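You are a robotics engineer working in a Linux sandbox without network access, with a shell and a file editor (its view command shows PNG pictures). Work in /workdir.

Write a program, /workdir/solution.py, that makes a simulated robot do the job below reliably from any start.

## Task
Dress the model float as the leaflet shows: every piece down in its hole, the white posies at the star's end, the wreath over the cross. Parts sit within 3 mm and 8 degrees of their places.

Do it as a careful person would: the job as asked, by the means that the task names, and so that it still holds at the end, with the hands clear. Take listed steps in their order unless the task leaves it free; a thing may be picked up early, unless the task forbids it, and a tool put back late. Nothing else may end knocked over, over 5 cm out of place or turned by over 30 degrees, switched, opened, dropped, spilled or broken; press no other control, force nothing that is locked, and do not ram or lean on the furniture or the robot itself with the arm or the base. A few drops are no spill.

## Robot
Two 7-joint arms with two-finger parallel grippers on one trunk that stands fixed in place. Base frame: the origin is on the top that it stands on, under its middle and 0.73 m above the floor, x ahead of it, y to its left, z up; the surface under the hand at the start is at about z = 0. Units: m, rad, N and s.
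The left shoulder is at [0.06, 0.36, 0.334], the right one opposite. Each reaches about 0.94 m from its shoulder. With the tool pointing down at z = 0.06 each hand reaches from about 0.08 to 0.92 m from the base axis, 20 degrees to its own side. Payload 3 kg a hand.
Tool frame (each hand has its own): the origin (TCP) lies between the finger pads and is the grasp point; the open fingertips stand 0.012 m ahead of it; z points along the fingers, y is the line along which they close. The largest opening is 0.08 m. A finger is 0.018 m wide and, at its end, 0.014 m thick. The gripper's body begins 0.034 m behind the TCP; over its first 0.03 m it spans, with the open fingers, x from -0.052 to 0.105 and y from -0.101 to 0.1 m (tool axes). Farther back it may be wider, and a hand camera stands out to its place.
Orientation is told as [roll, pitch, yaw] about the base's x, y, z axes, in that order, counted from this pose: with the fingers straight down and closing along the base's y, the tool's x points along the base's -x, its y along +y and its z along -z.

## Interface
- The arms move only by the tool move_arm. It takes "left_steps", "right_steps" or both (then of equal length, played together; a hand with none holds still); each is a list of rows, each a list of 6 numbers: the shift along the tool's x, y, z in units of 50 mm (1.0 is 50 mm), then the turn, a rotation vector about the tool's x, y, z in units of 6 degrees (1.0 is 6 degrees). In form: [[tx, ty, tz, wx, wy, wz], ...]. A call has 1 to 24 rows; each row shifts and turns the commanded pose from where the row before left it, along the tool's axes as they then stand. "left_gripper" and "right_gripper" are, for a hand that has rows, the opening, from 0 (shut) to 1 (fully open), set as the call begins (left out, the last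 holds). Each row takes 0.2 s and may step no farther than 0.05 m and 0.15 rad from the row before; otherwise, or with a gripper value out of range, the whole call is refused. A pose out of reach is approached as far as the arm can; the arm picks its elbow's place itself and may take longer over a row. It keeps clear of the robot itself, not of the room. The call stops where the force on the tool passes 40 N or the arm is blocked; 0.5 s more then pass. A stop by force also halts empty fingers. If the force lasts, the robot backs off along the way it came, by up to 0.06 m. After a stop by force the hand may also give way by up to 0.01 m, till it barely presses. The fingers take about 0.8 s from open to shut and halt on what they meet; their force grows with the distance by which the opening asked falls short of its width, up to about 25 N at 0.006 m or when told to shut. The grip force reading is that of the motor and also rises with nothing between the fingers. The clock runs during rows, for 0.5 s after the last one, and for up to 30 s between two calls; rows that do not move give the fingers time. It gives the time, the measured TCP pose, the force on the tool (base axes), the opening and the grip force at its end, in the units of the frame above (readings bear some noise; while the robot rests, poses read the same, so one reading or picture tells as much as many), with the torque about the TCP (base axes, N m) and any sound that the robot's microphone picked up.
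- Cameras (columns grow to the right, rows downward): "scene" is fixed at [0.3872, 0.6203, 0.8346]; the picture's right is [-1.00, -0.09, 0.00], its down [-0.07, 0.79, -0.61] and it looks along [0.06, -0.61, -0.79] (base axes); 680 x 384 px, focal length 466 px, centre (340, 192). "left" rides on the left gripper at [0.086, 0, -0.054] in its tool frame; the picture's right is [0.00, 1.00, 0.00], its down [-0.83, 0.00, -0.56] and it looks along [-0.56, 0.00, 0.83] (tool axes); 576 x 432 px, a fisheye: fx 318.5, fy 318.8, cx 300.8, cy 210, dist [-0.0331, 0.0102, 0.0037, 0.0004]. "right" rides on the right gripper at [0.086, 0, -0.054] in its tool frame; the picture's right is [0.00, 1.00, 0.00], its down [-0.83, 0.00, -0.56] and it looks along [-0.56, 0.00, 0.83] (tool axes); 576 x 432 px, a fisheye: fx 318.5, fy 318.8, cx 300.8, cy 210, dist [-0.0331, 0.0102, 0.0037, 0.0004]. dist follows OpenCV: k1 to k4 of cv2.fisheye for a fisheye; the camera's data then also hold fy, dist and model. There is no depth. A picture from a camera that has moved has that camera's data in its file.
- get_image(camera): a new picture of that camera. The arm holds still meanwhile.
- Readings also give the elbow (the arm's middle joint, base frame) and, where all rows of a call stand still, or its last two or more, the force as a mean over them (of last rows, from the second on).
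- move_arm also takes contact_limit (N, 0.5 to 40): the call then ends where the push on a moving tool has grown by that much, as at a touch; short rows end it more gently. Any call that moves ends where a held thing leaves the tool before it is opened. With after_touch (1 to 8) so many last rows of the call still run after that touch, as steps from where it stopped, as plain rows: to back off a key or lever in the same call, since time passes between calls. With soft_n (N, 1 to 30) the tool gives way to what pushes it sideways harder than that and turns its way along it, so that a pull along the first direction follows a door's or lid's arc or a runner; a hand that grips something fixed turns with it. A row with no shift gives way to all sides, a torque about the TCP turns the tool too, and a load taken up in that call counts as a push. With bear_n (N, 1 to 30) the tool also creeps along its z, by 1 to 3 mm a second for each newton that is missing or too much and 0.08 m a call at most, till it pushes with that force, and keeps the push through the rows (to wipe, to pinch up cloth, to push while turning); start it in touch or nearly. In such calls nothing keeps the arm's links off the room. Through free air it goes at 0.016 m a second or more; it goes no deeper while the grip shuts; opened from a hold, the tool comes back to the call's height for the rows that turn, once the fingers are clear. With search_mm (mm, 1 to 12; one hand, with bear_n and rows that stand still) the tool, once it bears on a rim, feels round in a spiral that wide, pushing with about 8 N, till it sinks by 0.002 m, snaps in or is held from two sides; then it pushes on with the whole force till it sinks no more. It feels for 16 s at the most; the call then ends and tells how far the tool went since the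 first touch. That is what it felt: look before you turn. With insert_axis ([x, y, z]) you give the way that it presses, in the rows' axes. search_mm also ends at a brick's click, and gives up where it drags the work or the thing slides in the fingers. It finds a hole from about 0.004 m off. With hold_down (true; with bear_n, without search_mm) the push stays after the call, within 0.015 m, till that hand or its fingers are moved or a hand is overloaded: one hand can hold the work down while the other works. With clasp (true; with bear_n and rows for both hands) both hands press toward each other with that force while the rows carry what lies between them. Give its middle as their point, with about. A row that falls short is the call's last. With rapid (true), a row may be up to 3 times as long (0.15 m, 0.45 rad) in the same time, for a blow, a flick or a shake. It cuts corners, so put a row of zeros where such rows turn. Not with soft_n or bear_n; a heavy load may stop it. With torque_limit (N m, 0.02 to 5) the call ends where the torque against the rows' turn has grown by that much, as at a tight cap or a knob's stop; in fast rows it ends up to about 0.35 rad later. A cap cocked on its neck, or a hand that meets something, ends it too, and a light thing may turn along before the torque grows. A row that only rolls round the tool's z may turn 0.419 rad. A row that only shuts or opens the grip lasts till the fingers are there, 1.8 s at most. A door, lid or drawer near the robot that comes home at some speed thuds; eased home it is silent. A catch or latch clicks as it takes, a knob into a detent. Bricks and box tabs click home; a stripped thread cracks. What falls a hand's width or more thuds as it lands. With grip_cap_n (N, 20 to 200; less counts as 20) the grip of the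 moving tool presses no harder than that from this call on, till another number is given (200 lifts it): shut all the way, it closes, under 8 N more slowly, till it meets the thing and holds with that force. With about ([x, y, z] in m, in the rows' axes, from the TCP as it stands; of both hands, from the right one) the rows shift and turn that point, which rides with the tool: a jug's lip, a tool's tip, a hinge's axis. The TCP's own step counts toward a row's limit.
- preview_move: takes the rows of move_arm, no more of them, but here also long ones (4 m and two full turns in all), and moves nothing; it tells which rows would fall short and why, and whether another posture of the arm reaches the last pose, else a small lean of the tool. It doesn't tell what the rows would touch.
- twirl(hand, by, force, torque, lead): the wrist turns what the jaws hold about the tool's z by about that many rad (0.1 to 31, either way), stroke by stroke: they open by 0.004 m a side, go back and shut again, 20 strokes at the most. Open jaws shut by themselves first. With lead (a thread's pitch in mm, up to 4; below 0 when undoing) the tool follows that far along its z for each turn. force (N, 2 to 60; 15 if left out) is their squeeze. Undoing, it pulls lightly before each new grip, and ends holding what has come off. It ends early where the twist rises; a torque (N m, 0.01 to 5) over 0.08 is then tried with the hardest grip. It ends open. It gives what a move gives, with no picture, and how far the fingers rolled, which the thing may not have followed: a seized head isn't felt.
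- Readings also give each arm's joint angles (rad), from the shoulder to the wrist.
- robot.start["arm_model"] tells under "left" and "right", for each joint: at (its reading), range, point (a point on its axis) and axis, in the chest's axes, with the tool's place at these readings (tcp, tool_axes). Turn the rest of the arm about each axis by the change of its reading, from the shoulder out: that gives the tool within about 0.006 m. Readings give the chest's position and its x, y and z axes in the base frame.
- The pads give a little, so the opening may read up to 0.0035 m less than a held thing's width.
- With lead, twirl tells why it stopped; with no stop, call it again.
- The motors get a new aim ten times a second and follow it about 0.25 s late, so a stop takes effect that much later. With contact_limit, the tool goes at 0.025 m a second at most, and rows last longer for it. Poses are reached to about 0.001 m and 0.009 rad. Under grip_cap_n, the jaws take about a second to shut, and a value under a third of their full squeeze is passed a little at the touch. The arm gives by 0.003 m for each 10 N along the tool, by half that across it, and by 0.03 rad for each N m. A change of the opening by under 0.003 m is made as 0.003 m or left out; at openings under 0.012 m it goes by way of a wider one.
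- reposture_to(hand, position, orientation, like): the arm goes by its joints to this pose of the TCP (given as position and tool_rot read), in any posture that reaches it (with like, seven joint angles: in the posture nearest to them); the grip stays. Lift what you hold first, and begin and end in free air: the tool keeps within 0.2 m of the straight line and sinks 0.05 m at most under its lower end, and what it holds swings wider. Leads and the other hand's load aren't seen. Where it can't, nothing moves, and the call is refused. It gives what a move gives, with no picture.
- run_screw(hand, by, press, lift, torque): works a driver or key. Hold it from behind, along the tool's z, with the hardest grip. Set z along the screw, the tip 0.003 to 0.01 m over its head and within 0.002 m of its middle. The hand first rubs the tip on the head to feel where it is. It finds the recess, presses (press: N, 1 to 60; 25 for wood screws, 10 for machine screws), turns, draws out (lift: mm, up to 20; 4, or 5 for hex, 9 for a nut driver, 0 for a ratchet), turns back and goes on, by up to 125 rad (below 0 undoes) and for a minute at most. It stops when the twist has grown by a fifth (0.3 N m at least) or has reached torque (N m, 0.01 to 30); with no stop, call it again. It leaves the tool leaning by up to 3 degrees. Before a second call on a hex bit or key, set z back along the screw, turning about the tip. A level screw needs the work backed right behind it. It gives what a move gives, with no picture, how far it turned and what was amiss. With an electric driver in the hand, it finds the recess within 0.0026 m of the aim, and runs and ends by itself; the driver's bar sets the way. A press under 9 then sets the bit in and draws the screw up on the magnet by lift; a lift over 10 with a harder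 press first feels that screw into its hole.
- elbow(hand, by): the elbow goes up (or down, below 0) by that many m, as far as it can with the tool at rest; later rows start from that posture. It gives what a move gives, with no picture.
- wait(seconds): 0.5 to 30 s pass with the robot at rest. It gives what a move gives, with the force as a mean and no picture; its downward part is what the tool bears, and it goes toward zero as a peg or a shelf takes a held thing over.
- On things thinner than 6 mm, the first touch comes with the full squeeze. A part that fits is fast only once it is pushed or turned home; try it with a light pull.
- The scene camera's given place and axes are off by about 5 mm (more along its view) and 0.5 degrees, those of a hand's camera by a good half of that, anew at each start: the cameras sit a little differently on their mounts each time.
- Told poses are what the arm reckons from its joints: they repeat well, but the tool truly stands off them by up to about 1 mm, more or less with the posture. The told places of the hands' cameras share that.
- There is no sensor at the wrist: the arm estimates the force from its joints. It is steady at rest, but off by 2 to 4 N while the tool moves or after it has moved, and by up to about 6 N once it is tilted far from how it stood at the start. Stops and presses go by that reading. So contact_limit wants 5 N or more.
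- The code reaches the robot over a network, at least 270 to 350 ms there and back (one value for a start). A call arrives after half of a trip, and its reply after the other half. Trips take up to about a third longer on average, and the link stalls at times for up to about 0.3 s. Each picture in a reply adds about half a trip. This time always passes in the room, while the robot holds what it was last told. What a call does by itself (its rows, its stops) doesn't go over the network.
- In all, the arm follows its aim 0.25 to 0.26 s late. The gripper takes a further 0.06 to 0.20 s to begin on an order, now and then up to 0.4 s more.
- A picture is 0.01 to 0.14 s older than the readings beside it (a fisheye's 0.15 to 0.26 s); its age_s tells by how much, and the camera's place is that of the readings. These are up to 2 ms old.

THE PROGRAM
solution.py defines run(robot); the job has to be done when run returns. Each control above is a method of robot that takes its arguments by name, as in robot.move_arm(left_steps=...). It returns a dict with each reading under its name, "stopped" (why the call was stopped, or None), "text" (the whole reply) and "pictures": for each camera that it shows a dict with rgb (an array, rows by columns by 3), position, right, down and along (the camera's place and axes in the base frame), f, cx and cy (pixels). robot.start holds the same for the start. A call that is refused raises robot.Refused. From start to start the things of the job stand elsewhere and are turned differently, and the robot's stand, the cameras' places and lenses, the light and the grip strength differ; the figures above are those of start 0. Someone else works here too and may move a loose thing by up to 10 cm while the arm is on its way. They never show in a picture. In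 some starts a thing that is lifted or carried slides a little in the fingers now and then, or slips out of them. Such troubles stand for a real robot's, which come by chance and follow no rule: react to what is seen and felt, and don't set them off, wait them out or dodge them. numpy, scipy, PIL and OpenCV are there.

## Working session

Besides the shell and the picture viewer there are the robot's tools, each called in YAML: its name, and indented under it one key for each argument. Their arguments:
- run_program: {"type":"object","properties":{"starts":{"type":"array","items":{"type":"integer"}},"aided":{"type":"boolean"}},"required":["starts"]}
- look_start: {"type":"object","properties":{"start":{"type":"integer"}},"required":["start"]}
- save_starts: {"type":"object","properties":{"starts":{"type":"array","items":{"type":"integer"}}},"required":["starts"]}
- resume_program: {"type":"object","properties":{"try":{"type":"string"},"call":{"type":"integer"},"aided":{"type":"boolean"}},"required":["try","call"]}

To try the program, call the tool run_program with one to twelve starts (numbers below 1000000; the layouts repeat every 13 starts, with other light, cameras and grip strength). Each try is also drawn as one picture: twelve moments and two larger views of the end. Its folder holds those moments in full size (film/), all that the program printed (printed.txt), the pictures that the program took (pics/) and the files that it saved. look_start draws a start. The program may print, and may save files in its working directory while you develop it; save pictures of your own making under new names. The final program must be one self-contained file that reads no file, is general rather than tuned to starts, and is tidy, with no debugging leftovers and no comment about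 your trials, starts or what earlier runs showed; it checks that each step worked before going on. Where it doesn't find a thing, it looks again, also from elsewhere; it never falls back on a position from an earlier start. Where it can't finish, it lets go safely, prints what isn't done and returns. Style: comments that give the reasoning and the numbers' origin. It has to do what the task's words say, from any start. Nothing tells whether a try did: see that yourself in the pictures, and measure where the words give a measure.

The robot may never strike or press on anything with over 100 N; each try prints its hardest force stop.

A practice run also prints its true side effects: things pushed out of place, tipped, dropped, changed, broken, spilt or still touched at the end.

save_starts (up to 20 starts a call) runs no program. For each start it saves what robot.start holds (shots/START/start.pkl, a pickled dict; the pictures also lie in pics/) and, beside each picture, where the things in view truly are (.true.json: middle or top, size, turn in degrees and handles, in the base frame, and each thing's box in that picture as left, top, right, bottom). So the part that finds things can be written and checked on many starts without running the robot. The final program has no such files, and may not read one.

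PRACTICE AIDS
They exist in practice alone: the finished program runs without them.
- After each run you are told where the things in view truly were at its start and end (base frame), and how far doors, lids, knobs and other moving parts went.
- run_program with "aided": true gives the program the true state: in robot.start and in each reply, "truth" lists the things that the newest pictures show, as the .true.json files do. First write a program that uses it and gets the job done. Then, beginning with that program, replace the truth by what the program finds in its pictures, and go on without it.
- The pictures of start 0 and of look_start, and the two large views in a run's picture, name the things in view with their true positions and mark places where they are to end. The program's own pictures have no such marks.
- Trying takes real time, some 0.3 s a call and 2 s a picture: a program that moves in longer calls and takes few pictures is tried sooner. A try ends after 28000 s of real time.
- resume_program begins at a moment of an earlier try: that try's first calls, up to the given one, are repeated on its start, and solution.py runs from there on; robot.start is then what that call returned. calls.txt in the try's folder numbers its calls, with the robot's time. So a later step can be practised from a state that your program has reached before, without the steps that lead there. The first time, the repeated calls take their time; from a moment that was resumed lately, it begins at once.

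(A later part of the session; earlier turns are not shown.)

View /workdir/runs/016_start0/film.png

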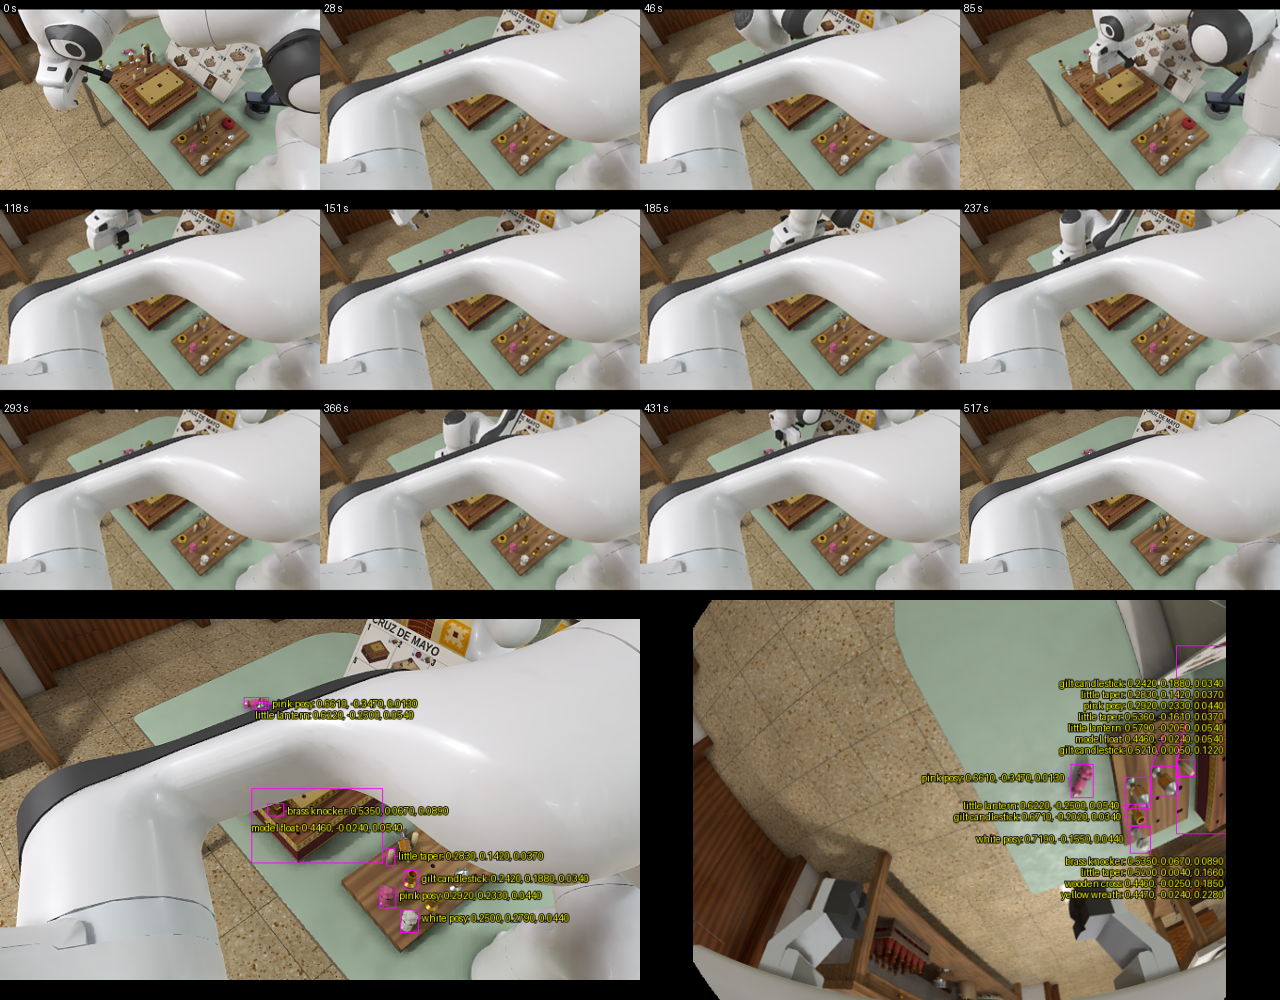

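```bash
cd /workdir && grep -hE "OTHER POSTURE|REFUSED|NOPATH|PREVIEW" runs/016_*/log.txt | cut -c1-330 | head -30; echo; sed -n '/> take <cross/,/> take <wreath/p' runs/016_start3/log.txt | cut -c1-200 | head -120
```

```text
    OTHER POSTURE [-0.18  0.   -0.26  1.9   0.    1.25 -0.79] [-0.44  0.    0.    1.9   0.    1.25 -0.78]
    OTHER POSTURE [-0.3   0.   -0.14  1.9  -0.    1.25 -0.78] [-0.44  0.    0.    1.9   0.    1.25 -0.78]
    OTHER POSTURE [-0.07  0.   -0.37  1.9   0.    1.25 -0.78] [-0.44  0.    0.    1.9   0.    1.25 -0.78]
    OTHER POSTURE [-0.18 -0.   -0.26  1.9   0.    1.24 -0.78] [-0.44  0.    0.    1.9   0.    1.25 -0.78]
    OTHER POSTURE [-0.36  0.   -0.08  1.9   0.    1.25 -0.78] [ 1.12  0.   -1.55  1.9   0.    1.25 -0.78]
    OTHER POSTURE [-0.11  0.   -0.32  1.9  -0.    1.25 -0.78] [-0.44  0.    0.    1.9   0.    1.25 -0.78]
    OTHER POSTURE [-0.36  0.   -0.08  1.9   0.    1.25 -0.78] [ 1.27  0.   -1.71  1.9   0.    1.25 -0.78]
    OTHER POSTURE [ 0.41  0.05  0.32  2.34 -0.22  0.73 -1.71] [ 0.63  0.04  0.1   2.33 -0.21  0.73 -1.71]
    OTHER POSTURE [ 0.09  0.   -0.53  1.9   0.    1.25 -0.79] [-0.44  0.    0.    1.9   0.    1.25 -0.78]
    OTHER POSTURE [ 0.67  0.03 -0.04  2.08  0.01  1.03 -1.74] [ 0.53  0.03  0.09  2.08  0.    1.03 -1.73]
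    OTHER POSTURE [ 0.09 -0.   -0.52  1.91  0.    1.24 -0.78] [-0.44  0.    0.    1.9   0.    1.25 -0.78]
    OTHER POSTURE [-0.01  0.   -0.43  1.9   0.    1.25 -0.79] [-0.44  0.    0.    1.9   0.    1.25 -0.78]
    OTHER POSTURE [-0.19  0.   -0.24  1.9  -0.    1.25 -0.78] [-0.44  0.    0.    1.9   0.    1.25 -0.78]
    OTHER POSTURE [-0.32  0.   -0.12  1.9   0.    1.25 -0.79] [-0.44  0.    0.    1.9   0.    1.25 -0.78]
    OTHER POSTURE [-0.22  0.   -0.21  1.9   0.    1.25 -0.78] [-0.44  0.    0.    1.9   0.    1.25 -0.78]
    OTHER POSTURE [ 0.72 -0.   -1.15  1.9   0.    1.25 -0.78] [ 1.11  0.   -1.55  1.9   0.    1.25 -0.78]
    OTHER POSTURE [ 0.22  0.04  0.23  2.19 -0.15  0.91 -1.18] [ 0.46  0.04 -0.02  2.19 -0.14  0.91 -1.19]
    OTHER POSTURE [ 1.02  0.07  0.29  2.48 -0.3   0.57 -1.58] [ 1.14  0.07  0.17  2.48 -0.28  0.57 -1.59]
    OTHER POSTURE [ 0.55  0.04 -0.11  2.19 -0.14  0.91 -1.19] [ 0.29  0.04  0.15  2.19 -0.15  0.91 -1.18]
    OTHER POSTURE [ 0.07 -0.   -0.5   1.9   0.    1.25 -0.79] [-0.44  0.    0.    1.9   0.    1.25 -0.78]
    OTHER POSTURE [-0.19  0.   -0.25  1.9   0.    1.25 -0.78] [-0.44  0.    0.    1.9   0.    1.25 -0.78]
    OTHER POSTURE [ 0.51  0.04  0.44  2.39 -0.05  0.86 -0.07] [ 0.81  0.04  0.14  2.38 -0.03  0.86 -0.08]
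    OTHER POSTURE [-0.2   0.   -0.23  1.9   0.    1.25 -0.78] [-0.44  0.    0.    1.9   0.    1.25 -0.78]
    OTHER POSTURE [ 0.52 -0.05  0.28  2.09  0.06  1.23  0.26] [ 0.68 -0.05  0.12  2.09  0.05  1.24  0.26]
    OTHER POSTURE [-0.21  0.   -0.23  1.9   0.    1.25 -0.79] [ 0.55  0.   -0.99  1.9   0.    1.25 -0.78]
    OTHER POSTURE [ 0.06 -0.   -0.5   1.9   0.    1.25 -0.78] [-0.44  0.    0.    1.9   0.    1.25 -0.78]
    OTHER POSTURE [-0.32  0.   -0.12  1.9  -0.    1.26 -0.79] [-0.44  0.    0.    1.9   0.    1.25 -0.78]
    OTHER POSTURE [-0.07 -0.   -0.37  1.9  -0.    1.25 -0.78] [-0.44  0.    0.    1.9   0.    1.25 -0.78]
    OTHER POSTURE [-0.32  0.   -0.12  1.9  -0.    1.25 -0.78] [-0.44  0.    0.    1.9   0.    1.25 -0.78]
    OTHER POSTURE [ 0.56 -0.02  0.23  2.12 -0.1   0.94 -2.39] [ 0.67 -0.03  0.12  2.12 -0.11  0.94 -2.38]

> take <cross [ 527. -256.   76.] right head106 m9.0 tilt0 op20 sk0 ptilt0> 
    [190] t313 r move n12 grip=1.0 [ 521.3 -262.   189.8] q [ 0.3  0.1 -0.1  2.4 -0.1  0.8 -0.5] F [-2. -1.  0.] w79.9   
    [191] look right v055
      fit confirm float n156 s0.77 w0.74 d[-0.5  0.2  0. ] r[ 0.   0.  -0.1] true-err [-1.9  0.1  0. ]
      fit confirm board n111 s0.83 w0.83 d[ 0.1  0.1 -0. ] r[-0.   0.   0.2] 
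      fit measure lantern n112 s0.64 w0.57 d[-0.4  1.2 -0. ] r[-0.   0.  -1.4] true-err [-0.4  0.2 -0.5]
      fit measure candlestick n72 s0.80 w0.79 d[-0.2  0.1  0. ] r[-0.   0.  -0.5] true-err [-1.3  0.1  0. ]
      fit measure lantern n57 s0.66 w0.70 d[ 0.6  0.7 -0. ] r[-0.   0.   1.5] true-err [-0.2  0.3 -0.5]
      fit measure taper n31 s0.84 w0.85 d[0.1 0.6 0. ] r[0. 0. 0.] true-err [-1.2  0.3 -1.2]
      fit measure white posy n125 s0.74 w0.73 d[ 0.5 -0.4 -0. ] r[ 0.  -0.  -0.8] true-err [-1.2 -2.1 -0.5]
      fit measure cross n387 s0.62 w0.60 d[ 0.3 -0.1 -0. ] r[ 0.  -0.   0.8] true-err [-1.3 -0.1  0. ]
  chose <cross [ 528. -256.   76.] right head106 m9.0 tilt0 op20 sk0 ptilt0> 0.7s
    [193] t317 r move n4 grip=0.25 [ 527.5 -257.   181.2] q [ 0.3  0.  -0.1  2.5  0.   0.6 -0.6] F [-0. -3.  0.] w19.7   
    [194] look right v056
      fit confirm float n221 s0.75 w0.72 d[-0. -0.  0.] r[ 0. -0. -0.] true-err [-1.9  0.1  0. ]
      fit confirm board n83 s0.74 w0.74 d[-0.2 -0.3  0. ] r[-0.  0. -0.] 
      fit measure lantern n201 s0.64 w0.54 d[-0.1  0.2  0. ] r[-0.   0.  -2.2] true-err [-0.7  0.2 -0.5]
      fit measure candlestick n121 s0.84 w0.84 d[0.3 0.3 0. ] r[-0.  -0.  -0.1] true-err [-1.2  0.1  0. ]
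      fit measure lantern n99 s0.61 w0.64 d[-0.5 -0.  -0. ] r[-0.  -0.   1.5] true-err [-0.9 -0.  -0.5]
      fit measure taper n60 s0.81 w0.80 d[0.2 0.3 0. ] r[ 0.   0.  -0.1] true-err [-1.2  0.4 -1.2]
      fit measure white posy n247 s0.73 w0.71 d[-0.1 -0.1 -0. ] r[ 0.  -0.   0.2] true-err [-1.3 -2.2 -0.5]
      fit measure cross n436 s0.63 w0.56 d[ 0.3  0.2 -0. ] r[ 0.  -0.  -0.5] true-err [-1.2 -0.2  0. ]
    [196] t322 r move n4 cont=6 [ 528.  -255.3  126.1] q [ 0.3  0.2 -0.1  2.5  0.   0.5 -0.6] F [-0. -1.  1.] w19.7   
    [197] t323 r move n1 grip=0.0 [ 528.  -255.5  126.2] q [ 0.3  0.2 -0.1  2.5  0.   0.5 -0.6] F [ 0. -2.  1.] w11.9   
    [198] t325 r move n6 [ 528.1 -255.2  156.3] q [ 0.3  0.1 -0.1  2.5  0.   0.6 -0.6] F [-2. -2. -1.] w11.9   
    [199] look right v057
      fit find_load cross n543 s0.67 w0.64 d[-0.3  0.9 -0. ] r[-0.1 -0.1  0.2] true-err [-0.8  0.4  0.1]
      load cross [  0.5   0.7 106.2] [-0.  0. -1.] s0.67
> seat right cross@[0. 0.] 
    [201] t328 r move n4 [ 528.5 -255.4  336.3] q [ 0.3 -0.2 -0.1  2.3 -0.   1.1 -0.6] F [-0. -3. -1.] w11.9   
    OTHER POSTURE [ 0.52 -0.05  0.28  2.09  0.06  1.23  0.26] [ 0.68 -0.05  0.12  2.09  0.05  1.24  0.26]
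    [202] t331 r repo n0 [406.6   7.5 336.1] q [ 0.5 -0.1  0.3  2.1  0.1  1.2  0.3] F [-1. -4. -1.] w11.9   
    [204] t332 r move n1 [407.7   7.4 331.7] q [ 0.5 -0.   0.3  2.1  0.1  1.2  0.3] F [ 0. -3.  2.] w11.9   
    [205] look right v058
      fit find_load cross n542 s0.67 w0.64 d[-0.1 -0.  -0. ] r[-0.1 -0.   0.1] true-err [-0.3  0.2  0.1]
      load cross [  1.   -0.1 106.2] [-0.  0. -1.] s0.67
      fit confirm float n204 s0.88 w0.86 d[ 0.7 -0.5 -0. ] r[ 0.  -0.   0.1] true-err [-1.2 -0.5  0. ]
      fit confirm board n69 s0.87 w0.88 d[ 0.6  0.3 -0. ] r[ 0.   0.  -0.2] 
      fit confirm board n60 s0.85 w0.85 d[-0.6  0.1 -0. ] r[-0.  -0.   0.2] 
    [207] t336 r move n5 [449.9  31.4 276.9] q [ 0.5  0.1  0.3  2.1 -0.   0.9  0.3] F [-1. -3.  0.] w11.9   
    [208] look right v059
      fit find_load cross n543 s0.69 w0.63 d[0.2 0.4 0. ] r[-0.1 -0.   0.2] true-err [-0.4 -0.1 -0.3]
      load cross [  0.6   0.2 106.2] [-0.  0. -1.] s0.69
      fit confirm float n228 s0.91 w0.91 d[-0.2 -0.  -0. ] r[-0. -0.  0.] true-err [-1.4 -0.5  0. ]
      fit confirm board n86 s0.89 w0.88 d[-0.   0.1 -0. ] r[0. 0. 0.] 
      fit confirm board n48 s0.91 w0.92 d[-0.2 -0.2 -0. ] r[-0. -0.  0.] 
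      fit measure_goal mound n97 s0.85 w0.84 d[ 0.1  0.1 -0. ] r[-0.2 -0.   1.2] 
    [210] t339 r move n2 cont=6 [450.2  30.5 260.9] q [ 0.5  0.1  0.3  2.1 -0.   0.9  0.3] F [-1. -2.  1.] w11.9   
    [211] look right v060
      fit find_load cross n545 s0.68 w0.61 d[0.3 0.8 0. ] r[-0.   0.   0.1] true-err [-0.2  0.8 -0.3]
      load cross [  0.3   0.5 106.2] [-0.  0. -1.] s0.68
      fit confirm float n229 s0.93 w0.92 d[-0.2  0.2 -0. ] r[-0. -0. -0.] true-err [-1.5 -0.2  0. ]
      fit confirm board n84 s0.90 w0.89 d[-0.2  0.1 -0. ] r[ 0.   0.  -0.1] 
      fit confirm board n35 s0.94 w0.95 d[-0.2  0.5  0. ] r[ 0.   0.  -0.1] 
      fit measure_goal mound n93 s0.82 w0.79 d[ 0.1 -0.  -0. ] r[ 0.5 -0.5  1.7] 
    [213] t342 r move n7 cont=6 [449.   29.1 257.1] q [ 0.5  0.1  0.3  2.2 -0.   0.9  0.3] F [-2. -2.  1.] w11.9 stopped in row 5 (right hand): TOUCH  
    [214] t358 r move n3 bear=8 sear=4 [454.5  30.1 233.6] q [ 0.5  0.1  0.3  2.2 -0.   0.8  0.2] F [-1. -3.  2.] w11.9 stopped in row 3 (right hand): it sank and bears again, or is held from two side
    [215] look right v061
      fit find_load cross n519 s0.58 w0.47 d[-0.2  0.3  0. ] r[-0.   0.  -0.1] true-err [ 0.6  1.1 -1.5]
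      load cross [  1.    0.4 106.2] [-0. -0. -1.] s0.58
    [216] t362 r move n6 [454.9  30.4 268.4] q [ 0.5  0.1  0.3  2.1 -0.   0.9  0.2] F [-1. -3. -2.] w11.9   
PRINT Setback: the cross doesn't go into its place.
> seat right cross@[0. 0.] 
    [218] t365 r move n6 [407.7   6.7 331. ] q [ 0.5 -0.   0.3  2.1  0.1  1.2  0.2] F [-1. -2. -1.] w11.9   
    [219] look right v062
      fit find_load cross n541 s0.58 w0.51 d[-0.1  0.7 -0. ] r[-0.1 -0.  -0.4] true-err [ 0.5  0.3 -1.5]
      load cross [  0.7   0.6 106.2] [-0.  0. -1.] s0.58
      fit confirm float n207 s0.86 w0.85 d[ 0.2  0.1 -0. ] r[ 0. -0.  0.] true-err [-1.4 -0.2  0. ]
      fit confirm board n71 s0.88 w0.87 d[ 0.1 -0.  -0. ] r[0. 0. 0.] 
      fit confirm board n59 s0.86 w0.86 d[ 0.   0.7 -0. ] r[-0.  -0.  -0.1] 
    [221] t369 r move n5 [450.6  30.1 276.5] q [ 0.5  0.1  0.3  2.1 -0.   0.9  0.3] F [-2. -3. -0.] w11.9   
    [222] look right v063
      fit find_load cross n543 s0.58 w0.43 d[-0.3  0.6  0. ] r[-0.   0.  -0.1] true-err [ 1.   0.7 -1.7]
      load cross [  1.    0.7 106.2] [-0. -0. -1.] s0.58
      fit confirm float n231 s0.90 w0.90 d[ 0.  -0.2 -0. ] r[-0. -0. -0.] true-err [-1.3 -0.4  0. ]
      fit confirm board n84 s0.89 w0.88 d[ 0.2 -0.  -0. ] r[ 0.  0. -0.] 
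      fit confirm board n48 s0.90 w0.90 d[-0.1 -0.6 -0. ] r[-0. -0.  0.] 
      fit measure_goal mound n97 s0.83 w0.83 d[-0.  -0.6 -0. ] r[ 0.1 -0.1  0.4] 
    [224] t373 r move n2 cont=6 [449.7  29.7 261.7] q [ 0.5  0.1  0.3  2.1 -0.   0.9  0.3] F [-0. -3.  0.] w11.9   
    [225] look right v064
      fit find_load cross n543 s0.60 w0.48 d[-0.1  0.8  0. ] r[-0.  0.  0.] true-err [ 1.1  0.9 -1.5]
      load cross [  0.7   0.7 106.2] [-0.  0. -1.] s0.60
      fit confirm float n228 s0.92 w0.91 d[-0.1  0.2  0. ] r[ 0. -0.  0.] true-err [-1.4 -0.2  0. ]
      fit confirm board n87 s0.90 w0.88 d[-0.1  0.3 -0. ] r[0. 0. 0.] 
      fit confirm board n35 s0.93 w0.94 d[-0.2  0.4  0. ] r[-0.  -0.  -0.1] 
      fit measure_goal mound n94 s0.78 w0.71 d[-0.2 -0.7 -0. ] r[ 0.6 -0.7 -0.5] 
    [227] t377 r move n7 cont=6 [448.9  27.9 255.4] q [ 0.5  0.1  0.3  2.2 -0.   0.9  0.3] F [-1. -3.  0.] w11.9 stopped in row 5 (right hand): TOUCH  
    [228] t387 r move n3 bear=8 sear=4 [453.4  30.9 234.2] q [ 0.5  0.1  0.3  2.2 -0.   0.8  0.3] F [-1. -3. -1.] w11.9 stopped in row 3 (right hand): it sank and bears again, or is held from two side
    [229] look right v065
      fit find_load cross n520 s0.62 w0.53 d[-0.6  0.1  0. ] r[-0.   0.   0.1] true-err [ 0.7  0.6 -1. ]
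      load cross [  1.4   0.4 106.2] [-0.  0. -1.] s0.62
    [230] t391 r move n6 [453.   30.4 267.5] q [ 0.5  0.1  0.3  2.2 -0.   0.9  0.3] F [-2. -3.  1.] w11.9   
PRINT Setback: the cross doesn't go into its place.
> seat right cross@[0. 0.] 
    [232] t394 r move n7 [407.5   7.3 330.9] q [ 0.5 -0.   0.3  2.1  0.1  1.2  0.3] F [-4. -3.  0.] w11.9   
    [233] look right v066
      fit find_load cross n539 s0.57 w0.48 d[ 0.1  0.6 -0. ] r[-0.1 -0.  -0.5] true-err [ 0.7  0.9 -1.7]
      load cross [  4.6   0.5 104.9] [-0.04 -0.   -1.  ] s0.68
      fit confirm float n210 s0.87 w0.84 d[ 0.3  0.  -0. ] r[ 0. -0.  0.] true-err [-1.2 -0.2  0. ]
      fit confirm board n71 s0.87 w0.86 d[-0.  -0.1 -0. ] r[ 0.   0.  -0.1] 
      fit confirm board n60 s0.86 w0.86 d[ 0.2  0.4 -0. ] r[-0. -0. -0.] 
    [235] t398 r move n5 [450.3  30.7 276. ] q [ 0.5  0.1  0.3  2.2 -0.   0.9  0.3] F [-1. -2. -1.] w11.9   
    [236] look right v067
      fit find_load cross n559 s0.68 w0.64 d[-0.2 -0.3 -0. ] r[-0.  -0.   0.3] true-err [-0.6 -0.2  0. ]
      load cross [  4.9   0.3 104.9] [-0.04  0.   -1.  ] s0.68
      fit confirm float n218 s0.90 w0.88 d[-0.1 -0.2 -0. ] r[-0. -0. -0.] true-err [-1.3 -0.3  0. ]
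      fit confirm board n82 s0.88 w0.87 d[ 0.2 -0.2 -0. ] r[0.  0.  0.1] 
      fit confirm board n39 s0.90 w0.92 d[-0.3 -0.1 -0. ] r[-0.  -0.  -0.1] 
      fit measure_goal mound n98 s0.83 w0.83 d[-0.  -0.4 -0. ] r[-0.1 -0.   0. ] 
    [238] t401 r move n2 cont=6 [449.8  30.3 260. ] q [ 0.5  0.1  0.3  2.2 -0.1  0.8  0.3] F [-1. -3.  1.] w11.9   
    [239] look right v068
      fit find_load cross n557 s0.70 w0.65 d[0.1 0.4 0. ] r[-0.  -0.   0.3] true-err [-0.3  0.   0. ]
      load cross [  4.4   0.7 104.9] [-0.04  0.   -1.  ] s0.70
      fit confirm float n230 s0.91 w0.91 d[-0.1  0.2 -0. ] r[-0. -0. -0.] true-err [-1.4 -0.1  0. ]
      fit confirm board n77 s0.90 w0.89 d[-0.2  0.3 -0. ] r[0. 0. 0.] 
      fit confirm board n33 s0.94 w0.95 d[-0.4  0.1  0. ] r[-0.   0.  -0.1] 
      fit measure_goal mound n99 s0.84 w0.85 d[-0.1 -0.4 -0. ] r[-0.  -0.2  0.6] 
    [241] t405 r move n7 cont=6 [450.   29.8 240.2] q [ 0.5  0.1  0.3  2.2 -0.1  0.8  0.3] F [-1. -2. -0.] w11.9   
    [242] look right v069
      fit find_load cross n545 s0.67 w0.63 d[-0.5  0.  -0. ] r[ 0.1 -0.   0. ] true-err [-0.7  0.1 -0.8]
```

```bash
cd /workdir && grep -h -B3 -A1 "OTHER POSTURE" runs/016_start8/log.txt runs/016_start0/log.txt | grep -E "OTHER|repo|move" | cut -c1-150 | head -70; grep -h "repo" runs/015_start12/log.txt | grep " 0\.  .* 1.9 " | cut -c1-120 | head -20
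```

```text
    OTHER POSTURE [-0.21  0.   -0.23  1.9   0.    1.25 -0.79] [-0.44  0.    0.    1.9   0.    1.25 -0.78]
    [1] t3 r repo n0 [ 566.  -596.7  396.4] q [-0.2  0.  -0.2  1.9  0.   1.2 -0.8] F [-1. -0.  0.] w80.1   
    [18] t24 l move n10 grip=1.0 [228.9 171.3 302.9] q [ 0.8 -0.5  0.   2.6  0.   1.6  0. ] F [-1.  2. -2.] w80.1   
    OTHER POSTURE [-0.32  0.   -0.12  1.9   0.    1.25 -0.78] [-0.44  0.    0.    1.9   0.    1.25 -0.78]
    [20] t28 l repo n0 [566.8 596.6 396. ] q [-0.3  0.  -0.1  1.9  0.   1.2 -0.8] F [-2.  0.  0.] w80.1   
    OTHER POSTURE [-0.02 -0.   -0.42  1.9   0.    1.24 -0.78] [-0.44  0.    0.    1.9   0.    1.25 -0.78]
    [43] t79 r repo n0 [ 567.3 -595.6  395.8] q [-0.  -0.  -0.4  1.9  0.   1.2 -0.8] F [-0. -1. -1.] w80.1   
    [46] t86 l repo n0 [427.7 -11.3 195.1] q [ 0.7  0.3  0.1  2.1 -0.   1.1  0. ] F [-2.  1. -2.] w80.1   
    OTHER POSTURE [0.77 0.1  0.02 2.34 0.14 0.71 1.48] [0.66 0.1  0.13 2.34 0.12 0.71 1.48]
    [48] t89 l repo n0 [413.1 -11.3 195. ] q [0.8 0.1 0.  2.3 0.1 0.7 1.5] F [-0.  1. -0.] w80.1   
    OTHER POSTURE [-0.09  0.   -0.35  1.9   0.    1.25 -0.78] [-0.44  0.    0.    1.9   0.    1.25 -0.78]
    [50] t100 l repo n0 [566.5 596.5 396.7] q [-0.1  0.  -0.3  1.9  0.   1.2 -0.8] F [-1.  0. -0.] w80.1   
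    OTHER POSTURE [-0.21 -0.   -0.22  1.9  -0.    1.25 -0.78] [-0.44  0.    0.    1.9   0.    1.25 -0.78]
    [84] t148 r repo n0 [ 566.3 -596.3  396.8] q [-0.2 -0.  -0.2  1.9 -0.   1.2 -0.8] F [-1. -2.  0.] w53.3   
    OTHER POSTURE [ 0.74 -0.    0.3   2.29  0.03  1.    0.15] [ 0.89 -0.01  0.16  2.29  0.03  1.    0.15]
    [85] t151 l repo n0 [300.7 -58.4 242.7] q [ 0.7 -0.   0.3  2.3  0.   1.   0.1] F [-1.  1. -1.] w12.0   
    [101] t181 l move n3 [324.1 -84.6 253.9] q [ 0.7  0.1  0.3  2.1 -0.   1.1  0.1] F [-1.  1. -1.] w19.0   
    OTHER POSTURE [ 1.22 -0.03 -1.64  1.9  -0.03  1.25 -0.76] [ 1.49  0.   -1.93  1.9   0.    1.25 -0.78]
    [102] t186 l repo n0 [566.7 596.2 396.1] q [ 1.2 -0.  -1.6  1.9 -0.   1.3 -0.8] F [0. 0. 1.] w19.0   
    [108] t203 r repo n0 [527.8 -62.2 279.3] q [0.4 0.1 0.1 2.1 0.3 1.  0.1] F [-1. -1.  0.] w80.1   
    OTHER POSTURE [-0.08 -0.   -0.36  1.9   0.    1.25 -0.79] [-0.44  0.    0.    1.9   0.    1.25 -0.78]
    [109] t205 r repo n0 [ 565.  -597.   396.1] q [-0.1 -0.  -0.4  1.9  0.   1.2 -0.8] F [ 0. -1. -1.] w80.1   
    [121] t224 r move n3 [ 17.2 174.8 174.8] q [1.2 0.3 0.4 2.2 0.2 0.8 0.1] F [ 0.  0. -1.] w52.0   
    [122] t228 r repo n0 [520.6 -40.5 278.2] q [ 0.4  0.1  0.2  2.   0.1  1.  -0.4] F [ 0. -0.  0.] w52.0   
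    OTHER POSTURE [-0.12  0.   -0.31  1.9  -0.    1.25 -0.78] [-0.44  0.    0.    1.9   0.    1.25 -0.78]
    [123] t231 r repo n0 [ 567.3 -595.1  396.3] q [-0.1  0.  -0.3  1.9 -0.   1.3 -0.8] F [-2. -0. -1.] w52.0   
    OTHER POSTURE [ 1.41 -0.01 -1.84  1.9  -0.01  1.25 -0.78] [ 2.1   0.   -2.54  1.9   0.    1.25 -0.78]
    [124] t233 l repo n0 [566.6 596.5 396.2] q [ 1.4 -0.  -1.8  1.9 -0.   1.3 -0.8] F [-1.  1. -1.] w19.0   
    OTHER POSTURE [-0.13 -0.   -0.31  1.9   0.    1.25  0.41] [-0.44  0.    0.    1.9   0.    1.25  0.41]
    [125] t237 r repo n0 [ 566.  -596.1  395.7] q [-0.1 -0.  -0.3  1.9  0.   1.2  0.4] F [-1.  0. -0.] w52.0   
    OTHER POSTURE [ 0.86 -0.04 -0.16  2.   -0.04  1.19  1.  ] [ 1.03 -0.04 -0.34  1.99 -0.05  1.19  1.  ]
    [126] t239 r repo n0 [483.  -17.2 377.6] q [ 0.9 -0.  -0.2  2.  -0.   1.2  1. ] F [-1. -0.  1.] w52.0   
    OTHER POSTURE [ 0.22  0.   -0.66  1.9  -0.    1.25 -0.79] [-0.44  0.    0.    1.9   0.    1.25 -0.78]
    [129] t244 r repo n0 [ 565.9 -597.   396.1] q [ 0.2  0.  -0.7  1.9 -0.   1.3 -0.8] F [ 0. -0. -0.] w52.0   
    [136] t255 l repo n0 [465.8 -21.  303. ] q [0.6 0.4 0.1 1.5 0.1 1.8 0.2] F [ 0.  2. -2.] w79.8   
    OTHER POSTURE [ 0.61 -0.07  0.26  2.21 -0.33  1.24 -0.84] [ 0.72 -0.07  0.15  2.21 -0.33  1.24 -0.83]
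    [138] t258 l repo n0 [405.1  38.8 302.9] q [ 0.6 -0.1  0.3  2.2 -0.3  1.2 -0.8] F [ 0.  2. -0.] w79.8   
    [142] t263 l repo n0 [235.7 178.8 302.9] q [ 0.6 -0.5  0.1  2.6  0.1  1.6  0.1] F [-0.  2. -2.] w79.8   
    OTHER POSTURE [-0.33  0.   -0.11  1.9   0.    1.25 -0.78] [-0.44  0.    0.    1.9   0.    1.25 -0.78]
    [144] t266 l repo n0 [566.  596.6 395.8] q [-0.3  0.  -0.1  1.9  0.   1.2 -0.8] F [-1.  1.  1.] w79.8   
    OTHER POSTURE [-0.33  0.   -0.11  1.9   0.    1.25 -0.78] [ 1.94  0.   -2.38  1.9   0.    1.25 -0.78]
    [163] t306 l repo n0 [566.5 596.1 396.2] q [-0.3  0.  -0.1  1.9  0.   1.2 -0.8] F [-0.  1.  1.] w79.8   
    OTHER POSTURE [-0.33  0.   -0.11  1.9   0.    1.25 -0.78] [ 2.12  0.   -2.56  1.9   0.    1.25 -0.78]
    [168] t314 l repo n0 [566.5 596.1 396.2] q [-0.3  0.  -0.1  1.9  0.   1.2 -0.8] F [-1.  1.  0.] w79.8   
    OTHER POSTURE [-0.03 -0.   -0.41  1.9   0.    1.25 -0.78] [-0.44  0.    0.    1.9   0.    1.25 -0.78]
    [171] t318 r repo n0 [ 566.2 -596.7  395.8] q [-0.  -0.  -0.4  1.9  0.   1.2 -0.8] F [-0. -0.  0.] w80.1   
    [176] t326 l repo n0 [465.4 -20.6 302.5] q [0.6 0.4 0.1 1.5 0.1 1.8 0.2] F [-0.  2. -2.] w79.8   
    OTHER POSTURE [ 0.61 -0.07  0.26  2.21 -0.33  1.24 -0.84] [ 0.72 -0.07  0.15  2.21 -0.33  1.24 -0.83]
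    [178] t329 l repo n0 [405.5  38.6 302.7] q [ 0.6 -0.1  0.3  2.2 -0.3  1.2 -0.8] F [ 0.  2. -0.] w79.8   
    [182] t334 l repo n0 [235.3 179.1 303. ] q [ 0.6 -0.5  0.1  2.6  0.1  1.6  0.1] F [-1.  1. -2.] w79.8   
    OTHER POSTURE [-0.32  0.   -0.12  1.9  -0.    1.25 -0.79] [-0.44  0.    0.    1.9   0.    1.25 -0.78]
    [184] t337 l repo n0 [566.1 597.  396.2] q [-0.3  0.  -0.1  1.9 -0.   1.3 -0.8] F [-1.  0. -1.] w79.8   
    OTHER POSTURE [-0.32  0.   -0.12  1.9  -0.    1.25 -0.78] [ 1.93  0.   -2.37  1.9   0.    1.25 -0.78]
    [201] t377 l repo n0 [566.4 596.2 396.1] q [-0.3  0.  -0.1  1.9 -0.   1.3 -0.8] F [-1.  0. -0.] w79.8   
    OTHER POSTURE [-0.32  0.   -0.12  1.9  -0.    1.25 -0.78] [ 1.93  0.   -2.37  1.9   0.    1.25 -0.78]
    [210] t388 l repo n0 [566.5 596.2 396.1] q [-0.3  0.  -0.1  1.9 -0.   1.3 -0.8] F [-1.  0. -1.] w79.8   
    OTHER POSTURE [-0.18  0.   -0.26  1.9   0.    1.25 -0.79] [-0.44  0.    0.    1.9   0.    1.25 -0.78]
    [1] t3 r repo n0 [ 567.1 -595.3  396.1] q [-0.2  0.  -0.3  1.9  0.   1.2 -0.8] F [ 2. -1. -0.] w80.1   
    [17] t23 l move n10 grip=1.0 [229.2 171.3 302.9] q [ 0.8 -0.5  0.   2.6  0.   1.6  0. ] F [2. 1. 0.] w80.1   
    OTHER POSTURE [-0.3   0.   -0.14  1.9  -0.    1.25 -0.78] [-0.44  0.    0.    1.9   0.    1.25 -0.78]
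    [19] t28 l repo n0 [566.8 595.7 396.2] q [-0.3  0.  -0.1  1.9 -0.   1.2 -0.8] F [ 2. -2. -1.] w80.1   
    OTHER POSTURE [-0.07  0.   -0.37  1.9   0.    1.25 -0.78] [-0.44  0.    0.    1.9   0.    1.25 -0.78]
    [42] t78 r repo n0 [ 567.3 -595.5  396. ] q [-0.1  0.  -0.4  1.9  0.   1.3 -0.8] F [ 1.  1. -1.] w80.1   
    OTHER POSTURE [-0.18 -0.   -0.26  1.9   0.    1.24 -0.78] [-0.44  0.    0.    1.9   0.    1.25 -0.78]
    [49] t96 l repo n0 [566.3 596.7 396.1] q [-0.2 -0.  -0.3  1.9  0.   1.2 -0.8] F [ 3.  0. -1.] w80.1   
    OTHER POSTURE [-0.36  0.   -0.08  1.9   0.    1.25 -0.78] [ 1.12  0.   -1.55  1.9   0.    1.25 -0.78]
    [106] t185 l repo n0 [566.8 595.5 395.8] q [-0.4  0.  -0.1  1.9  0.   1.2 -0.8] F [ 1. -0. -0.] w80.1   
    [109] t192 r repo n0 [ 552.9 -127.3  256.2] q [ 0.3  0.1  0.1  2.1  0.1  1.  -1.6] F [ 0.  1. -1.] w80.1   
    OTHER POSTURE [-0.11  0.   -0.32  1.9  -0.    1.25 -0.78] [-0.44  0.    0.    1.9   0.    1.25 -0.78]
    [110] t195 r repo n0 [ 567.1 -594.5  395.7] q [-0.1  0.  -0.3  1.9 -0.   1.3 -0.8] F [ 1. -0. -1.] w80.1   
    [67] t148 l repo n0 [566.2 598.2 396.1] q [ 1.   0.  -1.4  1.9  0.   1.3 -0.8] F [-0. -1.  0.] w80.0   
```

```bash
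cd /workdir && for s in 0 3 7 8; do echo "== $s"; grep -E "^> (seat|take|hand|lay|push|surv|search)|TOUCH|bear=|PRINT|fit seat|left the tool" runs/016_start$s/log.txt | cut -c1-170 | sed 's/ q \[[^]]*\]//' | head -48; done
```

```text
== 0
> survey
> take <knocker [629. -66.  28.] right head23 m9.0 tilt0 op19 sk0 ptilt0> 
> seat right knocker@[   0. -127.] 
    [62] t116 r move n8 [596.2 -11.5 181.2] F [ 1.  0. -1.] w0.0 stopped in row 5 (right hand): the held thing left the tool  
PRINT Setback: the right hand didn't get to its aim: stopped in row 5 (right hand): the held thing left the tool; the commanded pose is now the measured one.
> survey
> take <mound [140.  98.  29.] right head14 m9.0 tilt0 op61 sk0 ptilt0> 
> seat right mound@[0. 0.] 
    [133] t228 r move n6 cont=6 [448.1 -24.5 121.6] F [1. 1. 0.] w52.6 stopped in row 6 (right hand): TOUCH  
      fit seat mound n177 s0.81 w0.80 d[ 0.8 -0.2 -0. ] r[ 0.   0.  -0.2] 
> take <knocker [635. -67.  28.] right head23 m9.0 tilt0 op19 sk0 ptilt0> 
> lay_down right
> search [ 550. -420.   21.] 
> take <knocker [ 550. -417.   20.] right head23 m9.0 tilt1 op19 sk0 ptilt1> 
> seat right knocker@[   0. -127.] 
    [210] t332 r move n6 cont=6 [533.7  69.  102.9] F [ 0. -0.  0.] w12.0 stopped in row 6 (right hand): TOUCH  
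      fit seat knocker n157 s0.58 w0.59 d[ 0.3  0.4 -0. ] r[0.  0.  0.1] true-err [ 0.7  2.1 -1. ]
> take <candlestick [ 778. -210.   26.] right head31 m9.0 tilt0 op25 sk0 ptilt0> 
> seat right candlestick@[-34. -72.] 
    [240] t372 r move n6 cont=6 [520.3   6.3 139.6] F [2. 1. 1.] w18.2 stopped in row 6 (right hand): TOUCH  
      fit seat candlestick n158 s0.70 w0.69 d[0.  0.7 0. ] r[-0.   0.  -0.6] true-err [0.6 1.3 0. ]
> take <taper [ 584. -113.   36.] right head34 m9.0 tilt0 op19 sk0 ptilt0> 
> seat right taper@[-34. -72.] 
    [266] t409 r move n7 cont=6 [520.    8.1 182.7] F [1. 1. 0.] w12.0 stopped in row 7 (right hand): TOUCH  
      fit seat taper n62 s0.66 w0.66 d[-0.7  1.5  0. ] r[ 0.  -0.  -0.2] true-err [ 1.2  4.2 -2.3]
> take <cross [ 533. -254.   76.] right head106 m9.0 tilt0 op20 sk0 ptilt0> 
> seat right cross@[0. 0.] 
      fit seat cross n458 s0.37 w0.29 d[1.8 1.5 0. ] r[-0.   0.   0.6] true-err [3.3 3.1 8. ]
> take <wreath [333. 189.  27.] right head14 m9.0 tilt0 op47 sk0 ptilt0> 
> seat right wreath@[0. 0.] 
      fit seat wreath n116 s0.40 w0.42 d[-0.2  0.1 -0. ] r[-0.  -0.   2.3] true-err [1.7 4.  8. ]
PRINT Not in place: candlestick, candlestick, candlestick, white posy, white posy, pink posy, pink posy, lantern, lantern, lantern, lantern, taper, taper, taper, wreath.
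PRINT END cpu 75 rss 225 MB t 516
== 3
> survey
> take <mound [168. 102.  29.] right head14 m9.0 tilt0 op61 sk0 ptilt0> 
> seat right mound@[0. 0.] 
    [81] t148 r move n6 cont=6 [449.   31.6 123. ] F [-0. -2. -0.] w53.4 stopped in row 6 (right hand): TOUCH  
      fit seat mound n182 s0.86 w0.85 d[-0.1 -0.2 -0. ] r[0.  0.  2.4] 
> take <knocker [750. -69.   9.] right foot-2 m9.0 tilt7 op49 sk0 ptilt97> 
> hand_over right  
> seat left knocker@[   0. -127.] 
    [127] t215 l move n6 cont=6 [340.6 -32.3 104.1] F [-0. -2.  1.] w11.6 stopped in row 6 (left hand): TOUCH  
      fit seat knocker n162 s0.56 w0.57 d[-0.2 -0.6 -0. ] r[ 0.  -0.   1.6] true-err [-0.6 -1.7 -1. ]
> take <candlestick [ 702. -276.   26.] right head31 m9.0 tilt0 op25 sk0 ptilt0> 
> seat right candlestick@[-34. -72.] 
      fit seat candlestick n160 s0.75 w0.75 d[ 0.5 -0.2  0. ] r[-0. -0. -1.] true-err [-1.1 -0.3  0. ]
> take <taper [ 579. -116.   36.] right head34 m9.0 tilt0 op19 sk0 ptilt0> 
> seat right taper@[-34. -72.] 
    [184] t302 r move n7 cont=6 [373.1  25.4 183. ] F [-0. -2. -0.] w11.9 stopped in row 7 (right hand): TOUCH  
      fit seat taper n60 s0.84 w0.86 d[0.6 1.9 0. ] r[-0.  -0.   4.2] true-err [-1.5  1.4 -2.3]
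> take <cross [ 527. -256.   76.] right head106 m9.0 tilt0 op20 sk0 ptilt0> 
> seat right cross@[0. 0.] 
    [213] t342 r move n7 cont=6 [449.   29.1 257.1] F [-2. -2.  1.] w11.9 stopped in row 5 (right hand): TOUCH  
    [214] t358 r move n3 bear=8 sear=4 [454.5  30.1 233.6] F [-1. -3.  2.] w11.9 stopped in row 3 (right hand): it sank and bears a
PRINT Setback: the cross doesn't go into its place.
> seat right cross@[0. 0.] 
    [227] t377 r move n7 cont=6 [448.9  27.9 255.4] F [-1. -3.  0.] w11.9 stopped in row 5 (right hand): TOUCH  
    [228] t387 r move n3 bear=8 sear=4 [453.4  30.9 234.2] F [-1. -3. -1.] w11.9 stopped in row 3 (right hand): it sank and bears a
PRINT Setback: the cross doesn't go into its place.
> seat right cross@[0. 0.] 
      fit seat cross n472 s0.41 w0.19 d[2.  0.9 0. ] r[-0.   0.   1.2] true-err [0.3 0.4 8. ]
> take <wreath [355. 204.  27.] right head14 m4.5 tilt0 op47 sk0 ptilt0> 
> seat right wreath@[0. 0.] 
      fit seat wreath n130 s0.58 w0.59 d[-3.4  1.4 -0. ] r[-0.  -0.   1.1] true-err [-6.2  1.   8. ]
PRINT Setback: the wreath didn't stay in its place.
> survey
> take <wreath [449.  30. 231.] right head14 m9.0 tilt4 op47 sk0 ptilt36> 
> seat right wreath@[0. 0.] 
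      fit seat wreath n128 s0.39 w0.36 d[-1.3  2.2  0. ] r[ 0. -0.  0.] true-err [-1.7  1.4  8. ]
PRINT Setback: the wreath didn't stay in its place.
> survey
> take <wreath [453.  27. 221.] right head14 m6.0 tilt46 op47 sk0 ptilt36> 
> seat right wreath@[0. 0.] 
      fit seat wreath n134 s0.38 w0.38 d[-1.5  1.8 -0. ] r[-0.  -0.   2.6] true-err [-2.5  0.5  8. ]
PRINT Not in place: candlestick, candlestick, candlestick, white posy, white posy, pink posy, pink posy, lantern, lantern, lantern, lantern, taper, taper, taper.
PRINT END cpu 92 rss 233 MB t 700
== 7
> survey
> take <knocker [617. -81.  28.] right head23 m9.0 tilt0 op19 sk0 ptilt0> 
> seat right knocker@[   0. -127.] 
    [75] t131 r move n6 cont=6 [513.6 127.9 103.2] F [ 1. -1.  1.] w11.4 stopped in row 6 (right hand): TOUCH  
      fit seat knocker n152 s0.58 w0.60 d[ 0.5 -0.2 -0. ] r[ 0.  -0.  -0.7] true-err [-1.6  1.6 -1. ]
> take <mound [167. 104.  29.] right head14 m4.5 tilt0 op61 sk0 ptilt0> 
> seat right mound@[0. 0.] 
    [111] t193 r move n6 cont=6 [419.3  42.3 133. ] F [-2. -0.  0.] w52.8 stopped in row 5 (right hand): TOUCH  
    [112] t200 r move n3 bear=8 sear=4 [418.9  41.6 122.6] F [-1.  0.  1.] w53.1 stopped in row 3 (right hand): it sank and bears a
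      fit seat mound n172 s0.79 w0.79 d[-0.1 -0.8 -0. ] r[-0.   0.  -0.2] 
> take <candlestick [ 669. -312.   26.] right head31 m9.0 tilt0 op25 sk0 ptilt0> 
> seat right candlestick@[-34. -72.] 
      fit seat candlestick n154 s0.59 w0.60 d[0.5 0.1 0. ] r[-0.   0.  -0.4] true-err [-2.   1.8  0. ]
> take <taper [ 572. -131.   36.] right head34 m9.0 tilt0 op19 sk0 ptilt0> 
> seat right taper@[-34. -72.] 
    [166] t281 r move n7 cont=6 [498.9  68.  183.5] F [-4. -2.  2.] w11.7 stopped in row 7 (right hand): TOUCH  
      fit seat taper n59 s0.78 w0.80 d[-2.7 -1.6  0. ] r[-0.  -0.   0.3] true-err [-4.1 -0.4 -2.3]
PRINT Setback: the taper didn't stay in its place.
> survey
> take <cross [ 528. -272.   76.] right head106 m9.0 tilt0 op20 sk0 ptilt0> 
> seat right cross@[0. 0.] 
      fit seat cross n423 s0.39 w0.30 d[-0.2 -0.5 -0. ] r[-0.  -0.  -2.6] true-err [-1.9  0.2  8. ]
> take <wreath [355. 207.  27.] right head14 m2.0 tilt0 op47 sk0 ptilt0> 
> seat right wreath@[0. 0.] 
      fit seat wreath n121 s0.62 w0.64 d[-2.3  1.3 -0. ] r[ 0.  -0.  -1.3] true-err [-5.1  4.   8. ]
PRINT Setback: the wreath didn't stay in its place.
> survey
> search [420.  38. 196.]
PRINT Setback: the wreath can't be got at.
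> search [420.  38. 196.]
PRINT Setback: the wreath can't be got at.
> search [420.  38. 196.]
PRINT Setback: the wreath can't be got at.
> survey
> take <wreath [416.  40. 211.] right head14 m4.5 tilt43 op45 sk0 ptilt35> 
> seat right wreath@[0. 0.] 
      fit seat wreath n129 s0.51 w0.52 d[ 2.6 -1.6 -0. ] r[ 0.   0.  -0.6] true-err [ 1.4 -1.8  8. ]
PRINT Setback: the wreath didn't stay in its place.
> survey
> search [413.  45. 196.]
PRINT Setback: the wreath can't be got at.
> take <wreath [413.  45. 196.] right head14 m2.0 tilt38 op49 sk14 ptilt41> 
PRINT Setback: the wreath isn't where it was.
== 8
> survey
> take <knocker [555. -54.   9.] right foot-2 m2.0 tilt19 op50 sk3 ptilt97> 
> hand_over right  
> hand_over right  
> seat left knocker@[   0. -127.] 
    [94] t161 l move n6 cont=6 [322.4 -83.1 116. ] F [-0.  1. -0.] w12.0 stopped in row 5 (left hand): TOUCH  
    [95] t166 l move n3 bear=8 sear=4 [324.3 -85.2 103.8] F [0. 0. 0.] w12.0 stopped in row 3 (left hand): it sank and bears again,
      fit seat knocker n156 s0.46 w0.44 d[ 0.5 -0.6 -0. ] r[ 0.  -0.  -0.3] true-err [-0.2 -1.9 -1. ]
> push <PUSH mound [ 57. 167.  22.] right by [-50.   1.   0.] z36 op0 merit3.8>
> search [  7. 175.  22.] 
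PRINT Setback: the right hand can't get there from its posture.
PRINT Setback: no mound is to be seen.
> survey
> take <mound [  9. 173.  24.] right head14 m9.0 tilt32 op61 sk0 ptilt41> 
PRINT Setback: the right hand can't get there from its posture.
> take <mound [  9. 173.  24.] right head14 m4.5 tilt32 op61 sk0 ptilt41> 
PRINT Setback: the right hand can't get there from its posture.
> survey
> take <mound [ 10. 174.  24.] right head14 m6.0 tilt28 op61 sk0 ptilt41> 
PRINT Setback: the right hand can't get there from its posture.
> take <mound [ 10. 174.  24.] right head14 m6.0 tilt28 op61 sk0 ptilt41> 
PRINT Setback: the right hand can't get there from its posture.
> take <mound [ 10. 174.  24.] right head14 m6.0 tilt28 op61 sk0 ptilt41> 
PRINT Setback: the right hand can't get there from its posture.
> take <mound [ 10. 174.  24.] right head14 m6.0 tilt28 op61 sk0 ptilt41> 
PRINT Setback: the right hand can't get there from its posture.
```

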